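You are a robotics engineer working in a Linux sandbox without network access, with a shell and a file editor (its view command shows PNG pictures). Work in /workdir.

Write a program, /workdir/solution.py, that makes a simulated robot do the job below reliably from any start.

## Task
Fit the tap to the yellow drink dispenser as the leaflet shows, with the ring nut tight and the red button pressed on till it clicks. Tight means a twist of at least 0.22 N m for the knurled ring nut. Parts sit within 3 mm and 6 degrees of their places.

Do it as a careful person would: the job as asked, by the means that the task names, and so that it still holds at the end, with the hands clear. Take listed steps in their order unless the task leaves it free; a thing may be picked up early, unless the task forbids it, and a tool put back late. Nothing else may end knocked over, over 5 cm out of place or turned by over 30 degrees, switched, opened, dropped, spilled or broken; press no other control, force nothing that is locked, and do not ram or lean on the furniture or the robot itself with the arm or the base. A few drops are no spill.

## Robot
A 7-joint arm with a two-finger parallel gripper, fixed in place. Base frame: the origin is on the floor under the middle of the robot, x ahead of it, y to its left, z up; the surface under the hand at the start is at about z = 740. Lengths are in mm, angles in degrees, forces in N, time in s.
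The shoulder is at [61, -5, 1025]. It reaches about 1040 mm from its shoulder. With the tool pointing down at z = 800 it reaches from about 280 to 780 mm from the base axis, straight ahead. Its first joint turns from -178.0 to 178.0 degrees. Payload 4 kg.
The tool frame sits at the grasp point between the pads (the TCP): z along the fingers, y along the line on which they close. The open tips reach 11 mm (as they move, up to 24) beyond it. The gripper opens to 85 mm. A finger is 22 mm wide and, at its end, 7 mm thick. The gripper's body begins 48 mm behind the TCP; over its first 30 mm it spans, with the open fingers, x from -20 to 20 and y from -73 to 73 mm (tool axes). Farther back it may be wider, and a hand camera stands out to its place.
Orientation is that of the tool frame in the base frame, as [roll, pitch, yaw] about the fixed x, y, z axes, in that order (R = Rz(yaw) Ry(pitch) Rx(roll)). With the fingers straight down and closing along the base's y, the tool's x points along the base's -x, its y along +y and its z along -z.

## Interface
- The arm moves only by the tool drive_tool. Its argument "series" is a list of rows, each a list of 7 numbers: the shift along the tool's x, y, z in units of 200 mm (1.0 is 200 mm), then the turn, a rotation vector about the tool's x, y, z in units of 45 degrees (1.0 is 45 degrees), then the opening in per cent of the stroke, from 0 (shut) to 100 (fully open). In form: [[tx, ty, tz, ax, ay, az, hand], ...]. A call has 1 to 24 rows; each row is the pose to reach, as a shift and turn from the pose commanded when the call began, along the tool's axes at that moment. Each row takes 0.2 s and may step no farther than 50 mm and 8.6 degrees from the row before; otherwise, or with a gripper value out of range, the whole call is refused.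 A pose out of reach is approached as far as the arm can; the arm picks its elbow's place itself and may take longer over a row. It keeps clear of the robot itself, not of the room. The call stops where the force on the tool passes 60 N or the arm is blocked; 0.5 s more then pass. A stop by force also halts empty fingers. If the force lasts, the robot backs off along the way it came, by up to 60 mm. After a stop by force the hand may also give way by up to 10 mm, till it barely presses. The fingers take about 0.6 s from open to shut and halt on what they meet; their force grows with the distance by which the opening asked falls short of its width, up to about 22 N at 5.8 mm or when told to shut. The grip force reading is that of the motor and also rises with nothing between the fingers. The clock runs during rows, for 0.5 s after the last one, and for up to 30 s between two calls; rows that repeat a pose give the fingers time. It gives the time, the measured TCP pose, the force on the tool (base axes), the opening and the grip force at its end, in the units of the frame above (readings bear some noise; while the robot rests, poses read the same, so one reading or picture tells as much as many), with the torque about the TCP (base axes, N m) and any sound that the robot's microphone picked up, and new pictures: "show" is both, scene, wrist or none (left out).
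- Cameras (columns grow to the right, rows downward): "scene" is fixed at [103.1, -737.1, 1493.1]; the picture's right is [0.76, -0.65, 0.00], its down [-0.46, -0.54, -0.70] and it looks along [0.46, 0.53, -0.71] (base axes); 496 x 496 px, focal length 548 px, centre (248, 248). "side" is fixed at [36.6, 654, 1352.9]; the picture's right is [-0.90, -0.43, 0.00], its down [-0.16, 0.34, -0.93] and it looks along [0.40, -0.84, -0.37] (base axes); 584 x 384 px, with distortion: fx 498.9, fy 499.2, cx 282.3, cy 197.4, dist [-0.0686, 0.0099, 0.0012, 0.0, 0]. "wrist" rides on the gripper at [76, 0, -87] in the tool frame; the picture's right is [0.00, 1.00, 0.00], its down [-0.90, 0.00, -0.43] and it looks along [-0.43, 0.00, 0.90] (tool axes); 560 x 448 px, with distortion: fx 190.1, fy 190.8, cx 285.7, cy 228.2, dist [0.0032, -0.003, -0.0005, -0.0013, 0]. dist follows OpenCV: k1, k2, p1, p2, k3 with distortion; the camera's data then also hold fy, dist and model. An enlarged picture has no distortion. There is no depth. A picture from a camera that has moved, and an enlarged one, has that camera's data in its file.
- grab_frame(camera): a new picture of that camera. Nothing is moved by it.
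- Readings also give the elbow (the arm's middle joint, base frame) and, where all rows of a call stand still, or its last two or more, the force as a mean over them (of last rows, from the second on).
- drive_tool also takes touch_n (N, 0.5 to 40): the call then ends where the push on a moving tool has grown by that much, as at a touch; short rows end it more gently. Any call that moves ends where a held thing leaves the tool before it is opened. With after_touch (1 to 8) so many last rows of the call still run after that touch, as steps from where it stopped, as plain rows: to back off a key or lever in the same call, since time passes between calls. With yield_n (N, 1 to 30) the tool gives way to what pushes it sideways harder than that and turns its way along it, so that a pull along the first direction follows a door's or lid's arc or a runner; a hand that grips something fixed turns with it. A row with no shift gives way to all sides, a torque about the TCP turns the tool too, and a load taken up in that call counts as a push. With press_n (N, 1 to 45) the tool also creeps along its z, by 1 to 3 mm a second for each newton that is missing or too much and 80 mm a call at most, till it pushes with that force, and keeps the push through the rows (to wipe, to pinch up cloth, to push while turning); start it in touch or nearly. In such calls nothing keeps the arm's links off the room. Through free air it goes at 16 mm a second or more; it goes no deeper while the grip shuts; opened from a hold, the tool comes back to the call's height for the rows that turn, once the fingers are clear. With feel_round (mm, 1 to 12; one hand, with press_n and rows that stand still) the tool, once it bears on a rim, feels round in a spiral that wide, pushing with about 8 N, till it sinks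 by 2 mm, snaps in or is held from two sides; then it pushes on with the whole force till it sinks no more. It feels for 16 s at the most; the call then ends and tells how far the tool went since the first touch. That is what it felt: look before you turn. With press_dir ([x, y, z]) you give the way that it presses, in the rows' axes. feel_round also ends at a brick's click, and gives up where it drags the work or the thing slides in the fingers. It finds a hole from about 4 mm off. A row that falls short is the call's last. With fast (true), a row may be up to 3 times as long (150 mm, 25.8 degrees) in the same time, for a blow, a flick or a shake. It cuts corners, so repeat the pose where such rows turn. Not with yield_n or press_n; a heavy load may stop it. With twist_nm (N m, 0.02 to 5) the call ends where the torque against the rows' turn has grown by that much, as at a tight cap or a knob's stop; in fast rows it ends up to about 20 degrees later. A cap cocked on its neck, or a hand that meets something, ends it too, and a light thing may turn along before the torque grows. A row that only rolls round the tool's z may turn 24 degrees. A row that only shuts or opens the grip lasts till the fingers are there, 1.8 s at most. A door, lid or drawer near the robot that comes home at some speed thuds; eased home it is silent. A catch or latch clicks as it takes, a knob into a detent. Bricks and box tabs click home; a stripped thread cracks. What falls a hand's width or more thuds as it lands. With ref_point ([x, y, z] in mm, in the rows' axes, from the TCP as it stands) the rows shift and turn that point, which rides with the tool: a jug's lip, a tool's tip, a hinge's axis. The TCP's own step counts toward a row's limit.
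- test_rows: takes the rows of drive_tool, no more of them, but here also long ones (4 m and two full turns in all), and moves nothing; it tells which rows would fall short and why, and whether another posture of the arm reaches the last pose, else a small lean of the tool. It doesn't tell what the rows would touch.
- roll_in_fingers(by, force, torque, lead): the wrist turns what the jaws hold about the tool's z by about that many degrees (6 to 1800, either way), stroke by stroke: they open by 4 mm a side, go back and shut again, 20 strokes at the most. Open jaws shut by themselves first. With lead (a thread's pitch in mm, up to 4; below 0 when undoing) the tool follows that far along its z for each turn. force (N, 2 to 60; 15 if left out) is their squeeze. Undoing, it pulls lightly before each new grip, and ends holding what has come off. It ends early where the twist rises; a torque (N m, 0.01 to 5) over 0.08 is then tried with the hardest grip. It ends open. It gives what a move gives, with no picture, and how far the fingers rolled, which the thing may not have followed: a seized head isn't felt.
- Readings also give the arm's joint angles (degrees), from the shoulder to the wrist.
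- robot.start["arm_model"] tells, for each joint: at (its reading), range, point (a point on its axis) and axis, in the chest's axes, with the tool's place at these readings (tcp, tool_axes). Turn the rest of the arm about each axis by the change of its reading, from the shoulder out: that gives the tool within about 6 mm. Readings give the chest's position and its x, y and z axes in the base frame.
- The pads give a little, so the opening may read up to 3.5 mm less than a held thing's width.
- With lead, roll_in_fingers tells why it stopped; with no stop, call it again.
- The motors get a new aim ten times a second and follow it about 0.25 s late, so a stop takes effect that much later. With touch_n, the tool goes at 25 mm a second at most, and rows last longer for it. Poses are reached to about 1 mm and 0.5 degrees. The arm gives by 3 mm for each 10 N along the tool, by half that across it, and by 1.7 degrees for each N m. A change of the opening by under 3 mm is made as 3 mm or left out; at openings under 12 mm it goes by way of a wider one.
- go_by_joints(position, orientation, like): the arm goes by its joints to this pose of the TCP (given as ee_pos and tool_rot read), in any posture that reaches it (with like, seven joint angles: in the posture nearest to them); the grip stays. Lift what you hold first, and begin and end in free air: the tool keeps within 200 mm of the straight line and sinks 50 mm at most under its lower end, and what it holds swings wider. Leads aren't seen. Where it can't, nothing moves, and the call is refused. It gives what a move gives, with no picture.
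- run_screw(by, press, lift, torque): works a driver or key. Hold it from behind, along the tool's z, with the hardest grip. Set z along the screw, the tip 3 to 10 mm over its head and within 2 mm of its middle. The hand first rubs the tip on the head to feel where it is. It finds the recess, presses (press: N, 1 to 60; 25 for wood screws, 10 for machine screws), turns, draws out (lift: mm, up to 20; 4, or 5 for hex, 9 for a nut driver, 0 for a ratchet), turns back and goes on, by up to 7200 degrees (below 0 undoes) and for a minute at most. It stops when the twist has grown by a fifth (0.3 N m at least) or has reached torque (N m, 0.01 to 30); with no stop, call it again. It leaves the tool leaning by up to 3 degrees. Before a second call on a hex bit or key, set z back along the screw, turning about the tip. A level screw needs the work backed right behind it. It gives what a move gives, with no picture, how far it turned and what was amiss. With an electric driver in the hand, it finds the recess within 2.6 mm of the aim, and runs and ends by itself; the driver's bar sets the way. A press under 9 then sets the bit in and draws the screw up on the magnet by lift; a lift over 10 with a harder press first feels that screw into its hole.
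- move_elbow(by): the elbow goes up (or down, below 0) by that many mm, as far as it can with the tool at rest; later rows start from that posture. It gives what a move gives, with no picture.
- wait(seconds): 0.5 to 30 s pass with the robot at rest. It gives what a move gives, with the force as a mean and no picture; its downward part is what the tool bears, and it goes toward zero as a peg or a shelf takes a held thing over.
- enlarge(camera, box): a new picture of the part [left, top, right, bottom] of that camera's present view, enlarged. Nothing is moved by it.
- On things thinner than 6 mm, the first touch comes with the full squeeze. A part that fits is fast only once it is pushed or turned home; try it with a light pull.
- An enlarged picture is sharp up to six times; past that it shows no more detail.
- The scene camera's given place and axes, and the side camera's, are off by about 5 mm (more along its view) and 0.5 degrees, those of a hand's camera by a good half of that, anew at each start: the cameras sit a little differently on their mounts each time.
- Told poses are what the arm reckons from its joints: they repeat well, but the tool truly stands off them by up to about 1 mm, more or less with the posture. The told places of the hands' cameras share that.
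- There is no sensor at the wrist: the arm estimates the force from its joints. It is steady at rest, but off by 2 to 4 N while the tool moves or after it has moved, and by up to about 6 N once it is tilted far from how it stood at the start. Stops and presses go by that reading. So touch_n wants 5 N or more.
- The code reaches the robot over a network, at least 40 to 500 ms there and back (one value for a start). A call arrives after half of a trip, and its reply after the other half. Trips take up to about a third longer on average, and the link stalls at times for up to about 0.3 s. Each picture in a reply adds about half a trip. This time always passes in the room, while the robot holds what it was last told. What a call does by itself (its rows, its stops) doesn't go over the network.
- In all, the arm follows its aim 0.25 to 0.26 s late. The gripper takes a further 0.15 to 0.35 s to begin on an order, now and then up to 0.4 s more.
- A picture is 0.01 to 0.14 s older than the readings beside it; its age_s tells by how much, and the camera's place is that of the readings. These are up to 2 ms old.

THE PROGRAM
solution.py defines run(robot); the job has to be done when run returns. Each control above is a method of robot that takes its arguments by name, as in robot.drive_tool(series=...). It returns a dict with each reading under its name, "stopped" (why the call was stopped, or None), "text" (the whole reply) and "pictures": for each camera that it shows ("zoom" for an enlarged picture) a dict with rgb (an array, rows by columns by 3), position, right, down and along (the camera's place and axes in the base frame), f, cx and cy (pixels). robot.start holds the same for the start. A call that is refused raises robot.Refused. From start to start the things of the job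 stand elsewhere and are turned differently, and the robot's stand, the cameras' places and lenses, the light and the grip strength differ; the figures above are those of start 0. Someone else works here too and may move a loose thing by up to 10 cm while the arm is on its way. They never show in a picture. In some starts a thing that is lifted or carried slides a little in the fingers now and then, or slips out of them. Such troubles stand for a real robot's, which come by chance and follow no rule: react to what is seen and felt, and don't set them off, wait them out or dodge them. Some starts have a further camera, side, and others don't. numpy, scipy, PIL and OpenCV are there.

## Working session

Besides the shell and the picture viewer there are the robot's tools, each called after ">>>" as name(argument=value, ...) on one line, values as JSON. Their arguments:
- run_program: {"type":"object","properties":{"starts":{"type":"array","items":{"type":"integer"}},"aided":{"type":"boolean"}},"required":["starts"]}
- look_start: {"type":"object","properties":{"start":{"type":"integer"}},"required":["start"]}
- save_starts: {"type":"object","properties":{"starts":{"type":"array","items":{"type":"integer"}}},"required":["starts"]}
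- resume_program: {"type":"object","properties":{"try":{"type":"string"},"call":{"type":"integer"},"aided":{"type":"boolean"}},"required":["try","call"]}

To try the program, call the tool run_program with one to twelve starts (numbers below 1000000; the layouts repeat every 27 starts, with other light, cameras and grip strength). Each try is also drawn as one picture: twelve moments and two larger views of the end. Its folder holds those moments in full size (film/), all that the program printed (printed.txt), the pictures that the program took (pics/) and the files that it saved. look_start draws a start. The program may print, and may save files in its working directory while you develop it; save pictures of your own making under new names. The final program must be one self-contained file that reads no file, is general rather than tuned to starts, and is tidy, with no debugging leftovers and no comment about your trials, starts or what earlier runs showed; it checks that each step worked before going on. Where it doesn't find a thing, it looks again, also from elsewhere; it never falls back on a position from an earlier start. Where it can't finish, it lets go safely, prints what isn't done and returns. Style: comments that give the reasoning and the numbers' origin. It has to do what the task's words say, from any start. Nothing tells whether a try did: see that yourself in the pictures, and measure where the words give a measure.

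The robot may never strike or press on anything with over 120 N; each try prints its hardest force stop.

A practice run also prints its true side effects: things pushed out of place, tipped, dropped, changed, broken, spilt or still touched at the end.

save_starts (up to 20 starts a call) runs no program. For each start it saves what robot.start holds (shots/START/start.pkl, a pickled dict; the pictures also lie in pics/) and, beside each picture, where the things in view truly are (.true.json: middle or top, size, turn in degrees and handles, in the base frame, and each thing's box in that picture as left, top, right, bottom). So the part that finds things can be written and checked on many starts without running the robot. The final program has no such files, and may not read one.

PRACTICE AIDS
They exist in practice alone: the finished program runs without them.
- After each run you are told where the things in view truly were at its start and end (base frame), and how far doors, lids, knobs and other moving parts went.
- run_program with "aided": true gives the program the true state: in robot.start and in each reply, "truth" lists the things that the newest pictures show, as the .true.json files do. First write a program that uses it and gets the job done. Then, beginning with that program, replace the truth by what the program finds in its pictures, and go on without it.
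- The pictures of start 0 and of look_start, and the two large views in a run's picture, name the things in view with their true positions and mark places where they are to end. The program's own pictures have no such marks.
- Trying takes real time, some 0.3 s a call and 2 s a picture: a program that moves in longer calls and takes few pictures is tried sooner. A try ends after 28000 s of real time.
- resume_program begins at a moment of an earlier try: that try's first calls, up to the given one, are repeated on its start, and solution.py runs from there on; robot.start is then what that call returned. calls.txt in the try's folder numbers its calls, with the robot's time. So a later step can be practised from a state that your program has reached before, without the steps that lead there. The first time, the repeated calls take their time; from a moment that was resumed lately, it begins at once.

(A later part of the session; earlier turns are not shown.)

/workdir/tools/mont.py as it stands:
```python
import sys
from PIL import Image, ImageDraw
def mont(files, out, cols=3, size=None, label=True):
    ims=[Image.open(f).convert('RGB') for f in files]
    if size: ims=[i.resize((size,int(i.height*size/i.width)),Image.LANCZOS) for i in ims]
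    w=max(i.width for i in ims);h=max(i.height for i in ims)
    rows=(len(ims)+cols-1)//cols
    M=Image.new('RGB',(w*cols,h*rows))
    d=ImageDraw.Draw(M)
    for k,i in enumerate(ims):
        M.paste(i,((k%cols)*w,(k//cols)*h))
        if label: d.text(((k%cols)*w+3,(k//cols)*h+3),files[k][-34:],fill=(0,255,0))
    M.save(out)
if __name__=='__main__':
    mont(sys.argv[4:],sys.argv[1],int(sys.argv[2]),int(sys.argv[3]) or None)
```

View /tmp/m.png

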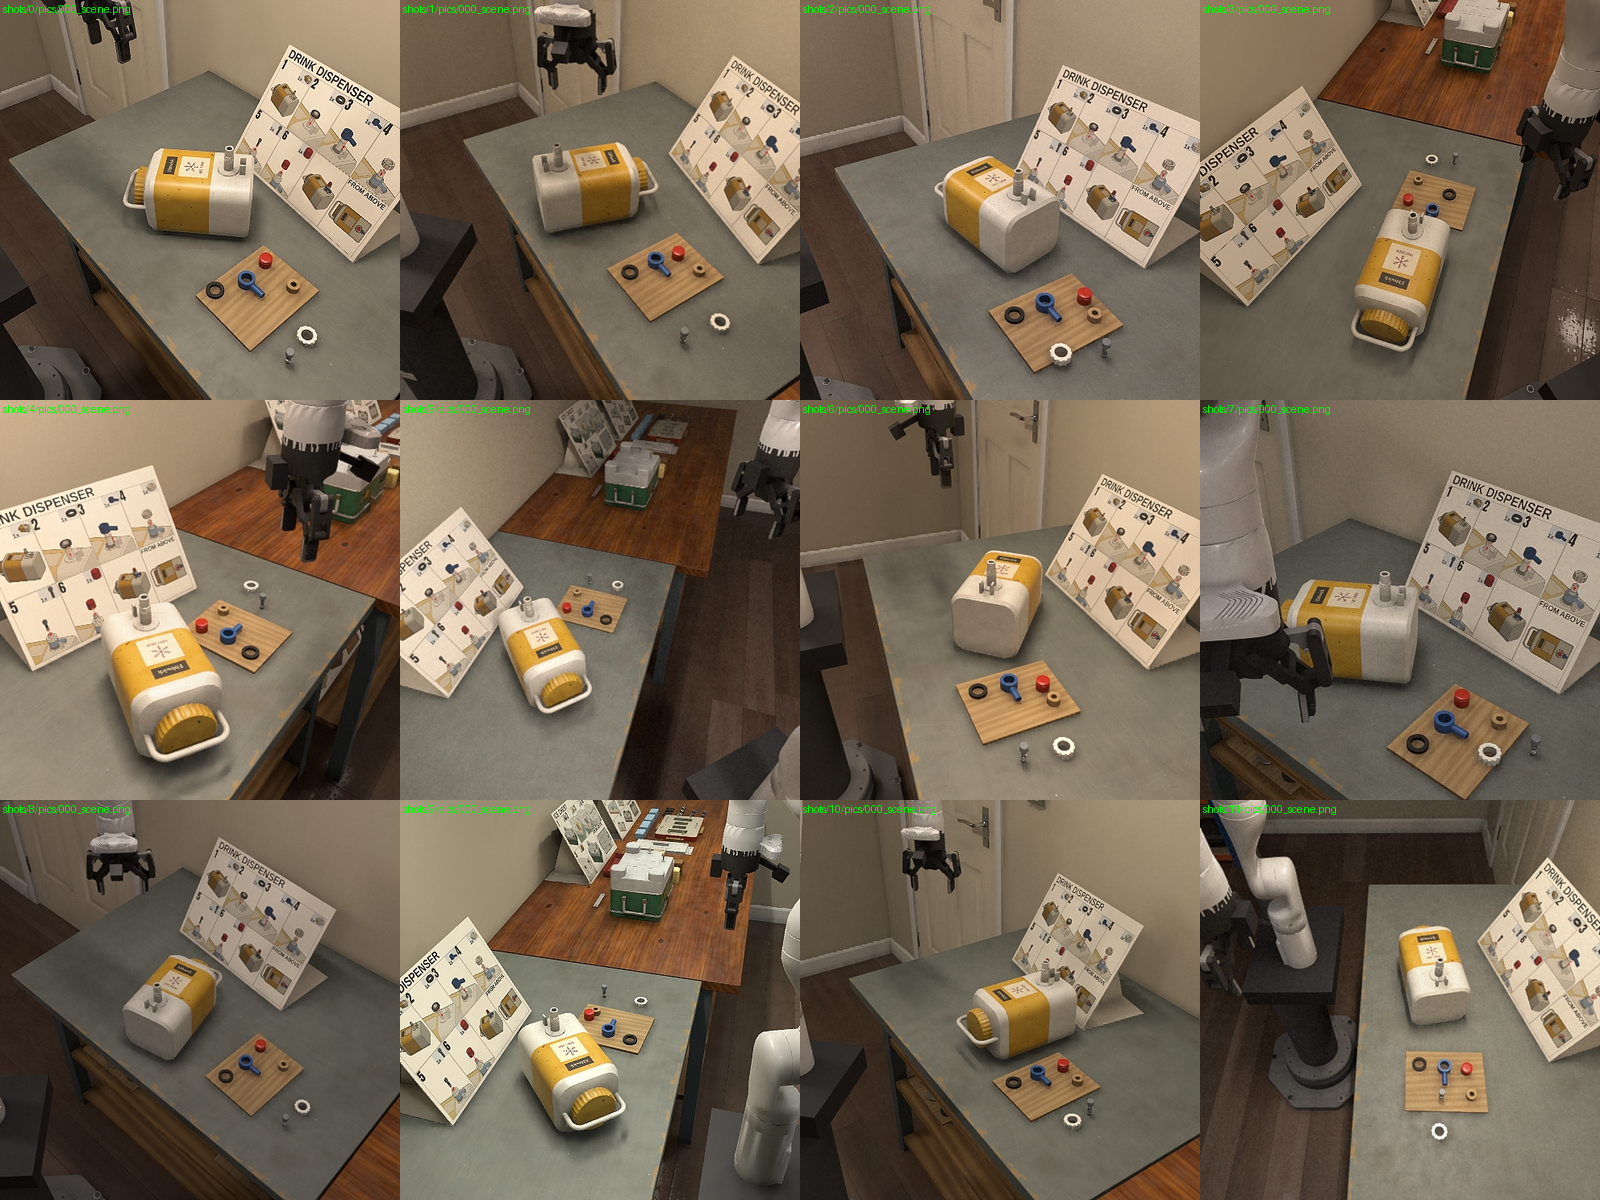

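```bash
cd /workdir; cat > dev/truth.py <<'E'
import json,glob,numpy as np,pickle
def truth(k):
    T={}
    for f in glob.glob(f'/workdir/shots/{k}/pics/*.true.json'):
        for t in json.load(open(f))['things']: T[t['name'].split()[-1]]=t
    return T
if __name__=='__main__':
  for k in range(14):
    T=truth(k); s=pickle.load(open(f'shots/{k}/start.pkl','rb'))
    d=T['dispenser']; a=np.radians(d['yaw']); S=np.array(d['centre'][:2])+85*np.array([np.cos(a),np.sin(a)])
    print(k,'stub',S.round(),'r',round(np.hypot(S[0]-60,S[1])),'az',round(np.degrees(np.arctan2(S[1],S[0]-60))),'yaw',d['yaw'],'|',' '.join('%s(%d,%d,%d r%d)'%(n,*T[n]['centre'][:2],T[n]['foot_top_z'][0],np.hypot(T[n]['centre'][0]-60,T[n]['centre'][1])) for n in ('seal','spout','button','nut','stem') if n in T),'spyaw',T['spout']['yaw'])
    print('     ',s['ee_pos'],s['tool_rot'],s['joint angles'],s['gripper_width'],list(s['pictures']), [n for n in T if n not in ('seal','spout','button','nut','stem','dispenser')])
E
python dev/truth.py; python tools/mont.py /tmp/m.png 4 400 shots/{0,1,2,3,4,5,6,7,8,9,10,11}/pics/*wrist.png
```

```text
0 stub [ 589. -248.] r 584 az -25 yaw -47.0 | seal(434,-384,748 r536) spout(493,-424,748 r606) button(555,-402,748 r637) nut(496,-561,740 r710) stem(438,-569,740 r683) spyaw -90.0
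      [452.7, -78.4, 1131.8] [179.9, 0.0, -179.9] [15.3, 12.6, 35.4, 78.3, -7.3, 91.4, -160.6] 85.2 ['scene', 'wrist', 'side'] []
1 stub [ 246. -329.] r 378 az -61 yaw 119.0 | seal(100,-521,748 r522) spout(129,-578,748 r582) button(167,-611,748 r620) nut(26,-706,740 r706) stem(-25,-644,740 r649) spyaw -133.0
      [269.0, -373.4, 1069.7] [-179.9, 0.0, 179.9] [-60.6, 16.1, 0.4, 83.0, -0.1, 80.8, -119.0] 85.0 ['scene', 'wrist', 'side'] ['board']
2 stub [ 536. -247.] r 536 az -27 yaw -80.0 | seal(433,-402,748 r548) spout(493,-424,748 r606) button(564,-435,748 r665) nut(453,-513,748 r646) stem(520,-545,740 r713) spyaw -90.0
      [103.7, -361.7, 1146.7] [-180.0, 0.0, 180.0] [-82.8, 6.8, 0.5, 80.7, -0.1, 92.5, -96.6] 85.2 ['scene', 'wrist', 'side'] []
3 stub [ 287. -471.] r 523 az -64 yaw -133.0 | seal(105,-617,748 r618) spout(184,-576,748 r589) button(214,-641,748 r659) nut(87,-752,740 r752) stem(31,-719,740 r719) spyaw 38.0
      [104.1, -361.5, 1082.6] [-180.0, 0.0, 180.0] [-82.9, 7.3, 0.4, 91.9, -0.1, 80.8, -96.7] 85.2 ['scene', 'wrist', 'side'] ['board']
4 stub [ 340. -497.] r 571 az -61 yaw -76.0 | seal(140,-538,748 r543) spout(165,-597,748 r606) button(224,-626,748 r647) nut(82,-767,740 r767) stem(76,-689,740 r689) spyaw -136.0
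      [111.1, -446.4, 1056.4] [-179.9, 0.1, -179.9] [-83.7, 19.4, 0.0, 80.9, -0.1, 79.7, -96.2] 85.1 ['scene', 'wrist', 'side'] ['board']
5 stub [ 323. -571.] r 629 az -65 yaw -89.0 | seal(107,-590,748 r591) spout(133,-648,748 r652) button(192,-678,748 r690) nut(3,-709,740 r711) stem(74,-766,740 r766) spyaw -136.0
      [-98.0, -363.3, 1141.7] [180.0, 0.0, 180.0] [-97.9, 11.2, 20.4, 76.8, -3.9, 92.6, -62.3] 85.2 ['scene', 'wrist', 'side'] []
6 stub [ 474. -237.] r 477 az -30 yaw -128.0 | seal(394,-383,748 r508) spout(455,-403,748 r564) button(514,-414,748 r614) nut(489,-552,740 r699) stem(419,-547,740 r654) spyaw -88.0
      [429.7, -36.8, 1054.4] [-179.9, 0.1, -179.9] [-131.2, -34.8, -84.7, 93.5, -34.6, 90.0, -132.3] 85.3 ['scene', 'wrist', 'side'] []
7 stub [ 236. -486.] r 517 az -70 yaw -105.0 | seal(21,-516,748 r517) spout(47,-575,748 r575) button(105,-605,748 r606) nut(-14,-623,748 r627) stem(-11,-695,740 r698) spyaw -136.0
      [-180.2, -330.7, 1051.8] [180.0, 0.0, -180.0] [-125.6, 14.0, 0.8, 89.1, -0.2, 76.8, -53.6] 85.1 ['scene', 'wrist', 'side'] []
8 stub [ 264. -399.] r 448 az -63 yaw 146.0 | seal(134,-555,748 r559) spout(157,-615,748 r622) button(214,-647,748 r665) nut(44,-724,740 r724) stem(5,-676,740 r678) spyaw -139.0
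      [409.2, -334.1, 1099.9] [180.0, 0.1, 179.9] [-30.8, 24.0, 22.0, 67.2, -8.8, 90.3, -129.1] 85.0 ['scene', 'wrist', 'side'] []
9 stub [ 516. -129.] r 474 az -16 yaw -47.0 | seal(385,-296,748 r439) spout(443,-323,748 r501) button(509,-357,748 r573) nut(393,-464,740 r571) stem(499,-471,740 r643) spyaw -95.0
      [186.5, -326.8, 1110.9] [-180.0, 0.0, -180.0] [-67.5, 5.0, 1.7, 89.3, -0.2, 85.7, -110.7] 85.1 ['scene', 'wrist', 'side'] ['board']
10 stub [ 322. -552.] r 611 az -65 yaw -48.0 | seal(93,-520,748 r521) spout(120,-578,748 r581) button(165,-622,748 r630) nut(3,-659,740 r661) stem(38,-692,740 r692) spyaw -135.0
      [444.7, -240.6, 1057.7] [180.0, 0.0, -179.9] [-12.7, 21.0, 28.9, 80.4, -10.1, 81.2, -138.3] 85.3 ['scene', 'wrist', 'side'] ['leaflet']
11 stub [ 447. -179.] r 426 az -25 yaw -80.0 | seal(400,-352,748 r489) spout(460,-376,748 r548) button(513,-368,748 r583) nut(440,-512,740 r637) stem(448,-434,748 r582) spyaw -92.0
      [102.3, -362.0, 1144.3] [-180.0, 0.0, 180.0] [-83.1, 6.9, 0.6, 81.0, -0.1, 92.1, -96.4] 85.1 ['scene', 'wrist', 'side'] []
12 stub [ 327. -388.] r 471 az -55 yaw 122.0 | seal(214,-540,748 r561) spout(164,-603,748 r611) button(285,-641,748 r679) nut(148,-732,740 r737) stem(230,-694,748 r714) spyaw 88.0
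      [-103.5, -361.8, 1127.7] [180.0, 0.0, -180.0] [-95.8, 11.4, 24.1, 79.4, -4.7, 90.2, -60.5] 85.1 ['scene', 'wrist', 'side'] []
13 stub [ 250. -368.] r 414 az -63 yaw -156.0 | seal(95,-444,748 r445) spout(121,-502,748 r505) button(180,-532,748 r545) nut(18,-625,740 r626) stem(62,-665,740 r665) spyaw -136.0
      [431.7, -330.1, 1055.4] [-179.9, 0.0, 180.0] [-28.1, 26.6, 22.9, 71.5, -10.0, 83.8, -130.1] 85.1 ['scene', 'wrist', 'side'] ['leaflet']
```

View /tmp/m.png

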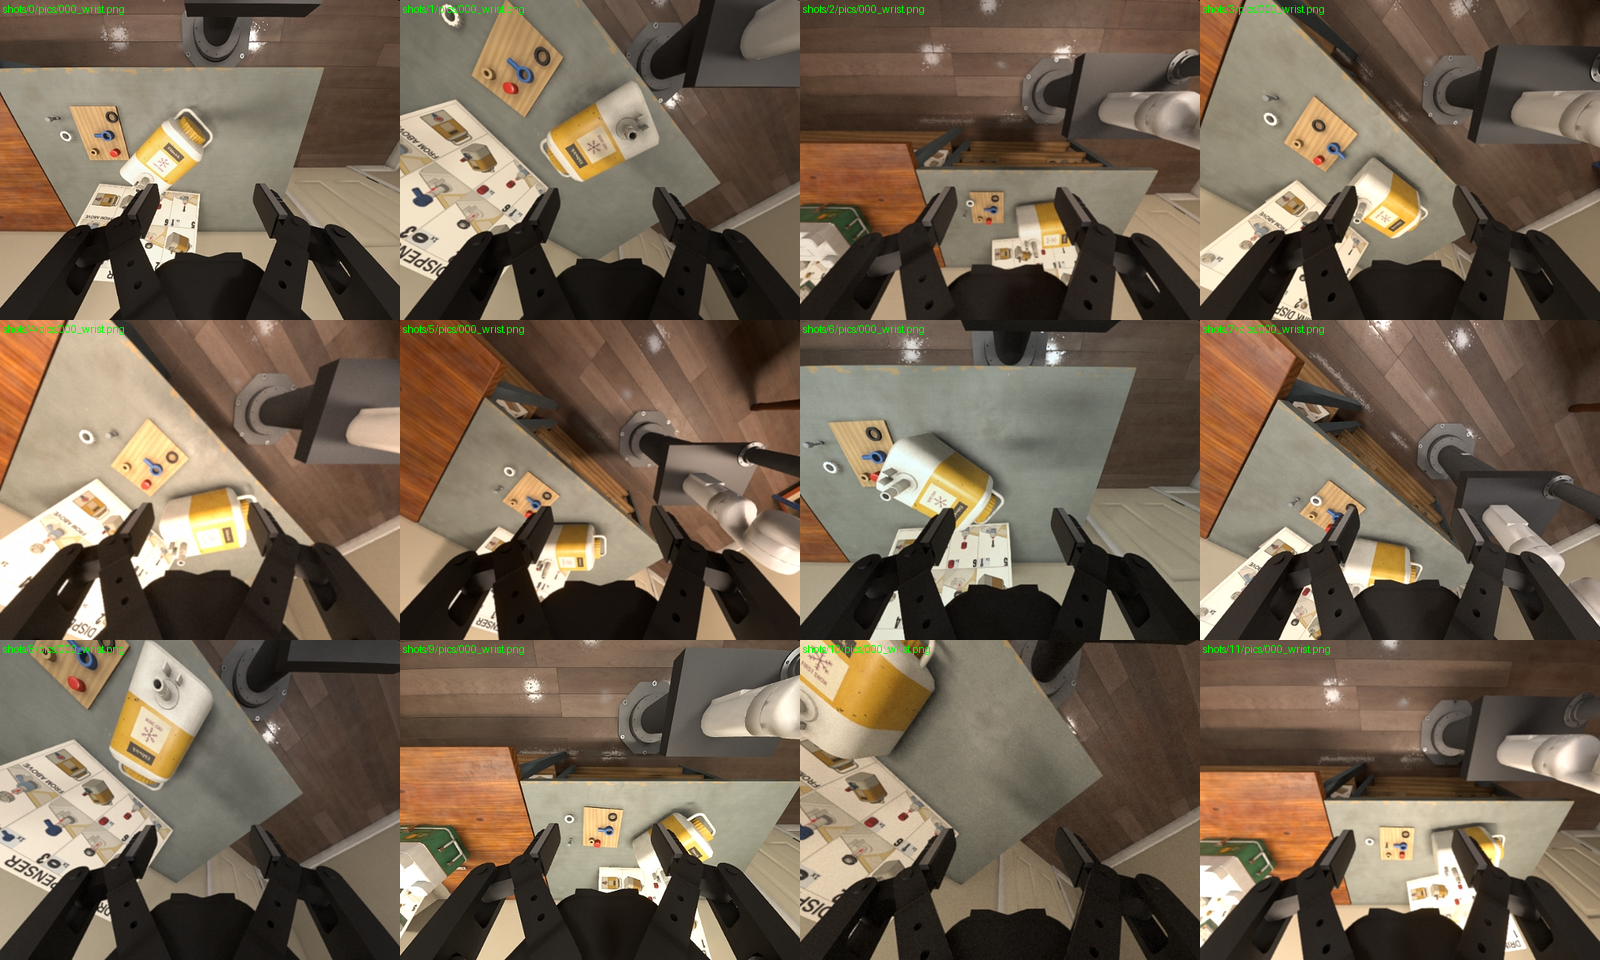

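```bash
cd /workdir; python - <<'E'
import sys; sys.path.insert(0,'dev')
from truth import *
for k in range(14):
    T=truth(k)
    for n in T:
        if n in('leaflet','board'): print(k,T[n])
E
cat runs/012_start0/printed.txt | tail -30 | cut -c1-300; ls runs/012_start0 runs/008_start0; python tools/mont.py /tmp/m.png 3 0 runs/012_start0/z_{stem_up,button_over,button_end,after_nut}.png runs/008_start0/z_*.png
```

```text
1 {'name': 'tap parts board', 'centre': [119.0, -591.0, 752.0], 'size': [150.0, 190.0, 24.0], 'yaw': -133.0, 'tilt': 0, 'foot_top_z': [740.0, 764.0], 'box': [257, 289, 402, 400]}
3 {'name': 'tap parts board', 'centre': [145.0, -626.0, 752.0], 'size': [150.0, 190.0, 24.0], 'yaw': -135.0, 'tilt': 0, 'foot_top_z': [740.0, 764.0], 'box': [237, 211, 342, 287]}
4 {'name': 'tap parts board', 'centre': [155.0, -609.0, 752.0], 'size': [150.0, 190.0, 24.0], 'yaw': -136.0, 'tilt': 0, 'foot_top_z': [740.0, 764.0], 'box': [232, 248, 363, 340]}
9 {'name': 'tap parts board', 'centre': [443.0, -339.0, 752.0], 'size': [150.0, 190.0, 24.0], 'yaw': -95.0, 'tilt': 0, 'foot_top_z': [740.0, 764.0], 'box': [220, 252, 316, 317]}
10 {'name': 'dispenser leaflet', 'centre': [563.0, -605.0, 873.0], 'size': [420.0, 193.0, 265.0], 'yaw': -144.0, 'tilt': 0, 'foot_top_z': [740.0, 1005.0], 'box': [263, 91, 427, 287]}
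13 {'name': 'dispenser leaflet', 'centre': [471.0, -653.0, 873.0], 'size': [420.0, 193.0, 265.0], 'yaw': -126.0, 'tilt': 0, 'foot_top_z': [740.0, 1005.0], 'box': [289, 101, 496, 320]}
   truth [('stem', [588.0, -249.0, 930.0], -109.0, 0, [910.0, 950.0]), ('button', [588.0, -250.0, 945.0], -90.0, 0, [933.0, 956.0])]
push | 244.0 [587.5, -248.9, 965.7] [-179.8, 0.0, -130.1] cmd [ 587.44 -248.86  964.32] F [-2.3, 2.9, 3.7] T [-0.25, -0.23, 0.11] w 26.4 21.5 | []
   truth [('stem', [588.0, -249.0, 930.0], -109.0, 0, [910.0, 950.0]), ('button', [588.0, -250.0, 945.0], -90.0, 0, [933.0, 956.0])]
push | 245.7 [587.6, -248.9, 965.7] [-179.8, 0.0, -130.1] cmd [ 587.44 -248.86  962.82] F [-2.6, 3.1, 5.2] T [-0.24, -0.21, 0.11] w 26.4 22.2 | []
   truth [('stem', [588.0, -249.0, 930.0], -109.0, 0, [910.0, 950.0]), ('button', [588.0, -250.0, 945.0], -90.0, 0, [933.0, 956.0])]
push | 247.3 [587.7, -248.9, 965.5] [-179.7, 0.0, -130.1] cmd [ 587.44 -248.86  961.32] F [-3.1, 3.4, 7.8] T [-0.25, -0.18, 0.1] w 26.4 21.6 | []
   truth [('stem', [588.0, -249.0, 930.0], -109.0, 0, [910.0, 950.0]), ('button', [588.0, -250.0, 945.0], -89.0, 0, [933.0, 956.0])]
push | 249.0 [587.9, -248.9, 965.1] [-179.7, 0.1, -130.1] cmd [ 587.44 -248.86  959.82] F [-3.6, 3.5, 9.3] T [-0.24, -0.17, 0.11] w 26.4 22.3 | []
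   truth [('stem', [588.0, -249.0, 930.0], -109.0, 0, [910.0, 950.0]), ('button', [588.0, -250.0, 945.0], -88.0, 0, [933.0, 956.0])]
push | 250.7 [587.5, -248.5, 964.2] [-179.7, 0.0, -130.1] cmd [ 587.44 -248.86  958.32] F [-4.2, 3.7, 10.5] T [-0.2, -0.16, 0.13] w 26.4 21.7 | ['heard: snap']
   truth [('stem', [588.0, -249.0, 930.0], -109.0, 0, [910.0, 950.0]), ('button', [588.0, -249.0, 944.0], -88.0, 0, [932.0, 955.0])]
   truth [('stem', [588.0, -249.0, 930.0], -109.0, 0, [910.0, 950.0]), ('button', [588.0, -249.0, 944.0], -88.0, 0, [932.0, 955.0])]
touch | 261.3 [587.5, -248.7, 979.2] [179.8, 0.1, -130.2] cmd [ 587.5 -248.7  979.2] F [-1.5, 2.6, 0.2] T [-0.26, -0.26, 0.05] w 0.0 15.3 | ["stopped in row 10: the force on the tool changed by as much as was asked; the commanded pose now lies on the row's line, as far along as the tool got"]
push | 262.6 [587.7, -248.9, 979.2] [179.9, 0.1, -130.1] cmd [ 587.58 -248.78  978.3 ] F [-1.5, 2.6, 2.6] T [-0.27, -0.25, 0.07] w 0.0 12.0 | []
   truth [('stem', [588.0, -249.0, 930.0], -109.0, 0, [910.0, 950.0]), ('button', [588.0, -249.0, 944.0], -88.0, 0, [932.0, 955.0])]
push | 264.2 [587.6, -248.9, 979.1] [180.0, 0.1, -130.1] cmd [ 587.58 -248.78  976.8 ] F [-1.9, 2.7, 4.6] T [-0.25, -0.25, 0.05] w 0.0 12.1 | []
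   truth [('stem', [588.0, -249.0, 930.0], -109.0, 0, [910.0, 950.0]), ('button', [588.0, -249.0, 944.0], -88.0, 0, [932.0, 955.0])]
push | 265.8 [587.7, -248.9, 979.1] [180.0, 0.1, -130.1] cmd [ 587.58 -248.78  975.3 ] F [-2.2, 2.9, 6.1] T [-0.24, -0.24, 0.05] w 0.0 12.0 | []
   truth [('stem', [588.0, -249.0, 930.0], -109.0, 0, [910.0, 950.0]), ('button', [588.0, -249.0, 944.0], -88.0, 0, [932.0, 955.0])]
push | 267.5 [587.7, -249.0, 979.1] [-179.9, 0.2, -130.1] cmd [ 587.58 -248.78  973.8 ] F [-2.8, 3.3, 9.0] T [-0.22, -0.22, 0.06] w 0.0 12.1 | []
   truth [('stem', [588.0, -249.0, 930.0], -109.0, 0, [910.0, 950.0]), ('button', [588.0, -249.0, 944.0], -88.0, 0, [932.0, 955.0])]
push | 269.1 [587.8, -249.0, 979.1] [-179.9, 0.2, -130.1] cmd [ 587.58 -248.78  972.3 ] F [-3.1, 3.5, 10.4] T [-0.22, -0.21, 0.05] w 0.0 12.1 | []
   truth [('stem', [588.0, -249.0, 930.0], -109.0, 0, [910.0, 950.0]), ('button', [588.0, -249.0, 944.0], -88.0, 0, [932.0, 955.0])]
push | 270.8 [587.8, -249.0, 979.1] [-179.8, 0.2, -130.1] cmd [ 587.58 -248.78  970.8 ] F [-3.9, 3.8, 13.2] T [-0.23, -0.19, 0.06] w 0.0 11.8 | []
   truth [('stem', [588.0, -249.0, 930.0], -109.0, 0, [910.0, 950.0]), ('button', [588.0, -249.0, 944.0], -88.0, 0, [932.0, 955.0])]
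push | 272.5 [587.9, -249.0, 979.0] [-179.8, 0.2, -130.1] cmd [ 587.58 -248.78  969.3 ] F [-4.3, 4.2, 14.8] T [-0.2, -0.17, 0.06] w 0.0 11.9 | []
   truth [('stem', [588.0, -249.0, 930.0], -109.0, 0, [910.0, 950.0]), ('button', [588.0, -249.0, 944.0], -88.0, 0, [932.0, 955.0])]
push | 274.2 [588.0, -249.1, 979.0] [-179.5, 0.2, -130.1] cmd [ 587.58 -248.78  967.8 ] F [-3.2, 3.4, 16.9] T [-0.24, -0.18, 0.05] w 0.0 12.2 | []
   truth [('stem', [588.0, -249.0, 930.0], -109.0, 0, [910.0, 950.0]), ('button', [588.0, -249.0, 944.0], -88.0, 0, [932.0, 955.0])]
   truth [('stem', [588.0, -249.0, 930.0], -109.0, 0, [910.0, 950.0]), ('button', [588.0, -249.0, 944.0], -88.0, 0, [932.0, 955.0]), ('nut', [588.0, -249.0, 922.0], 133.0, 0, [915.0, 929.0]), ('dispenser', [539.0, -179.0, 840.0], -55.0, 0, [740.0, 940.0])]
runs/008_start0:
calls.txt
film
film.png
log.pkl
pics
printed.txt
solution.py
z_nut_down_sc.png
z_nut_over.png
z_nut_roll0_sc.png
z_nut_roll1_sc.png
z_nut_roll2_sc.png
z_seal_down_sc.png
z_seal_over.png
z_seal_rel_sc.png
z_spout_down_sc.png
z_spout_rel_sc.png

runs/012_start0:
calls.txt
film
film.png
log.pkl
pics
printed.txt
solution.py
z_after_nut.png
z_button_down_sc.png
z_button_end.png
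z_button_end_sc.png
z_button_over.png
z_button_rel.png
z_button_rel_sc.png
z_stem_down_sc.png
z_stem_over.png
z_stem_rel.png
z_stem_rel_sc.png
z_stem_up.png
```

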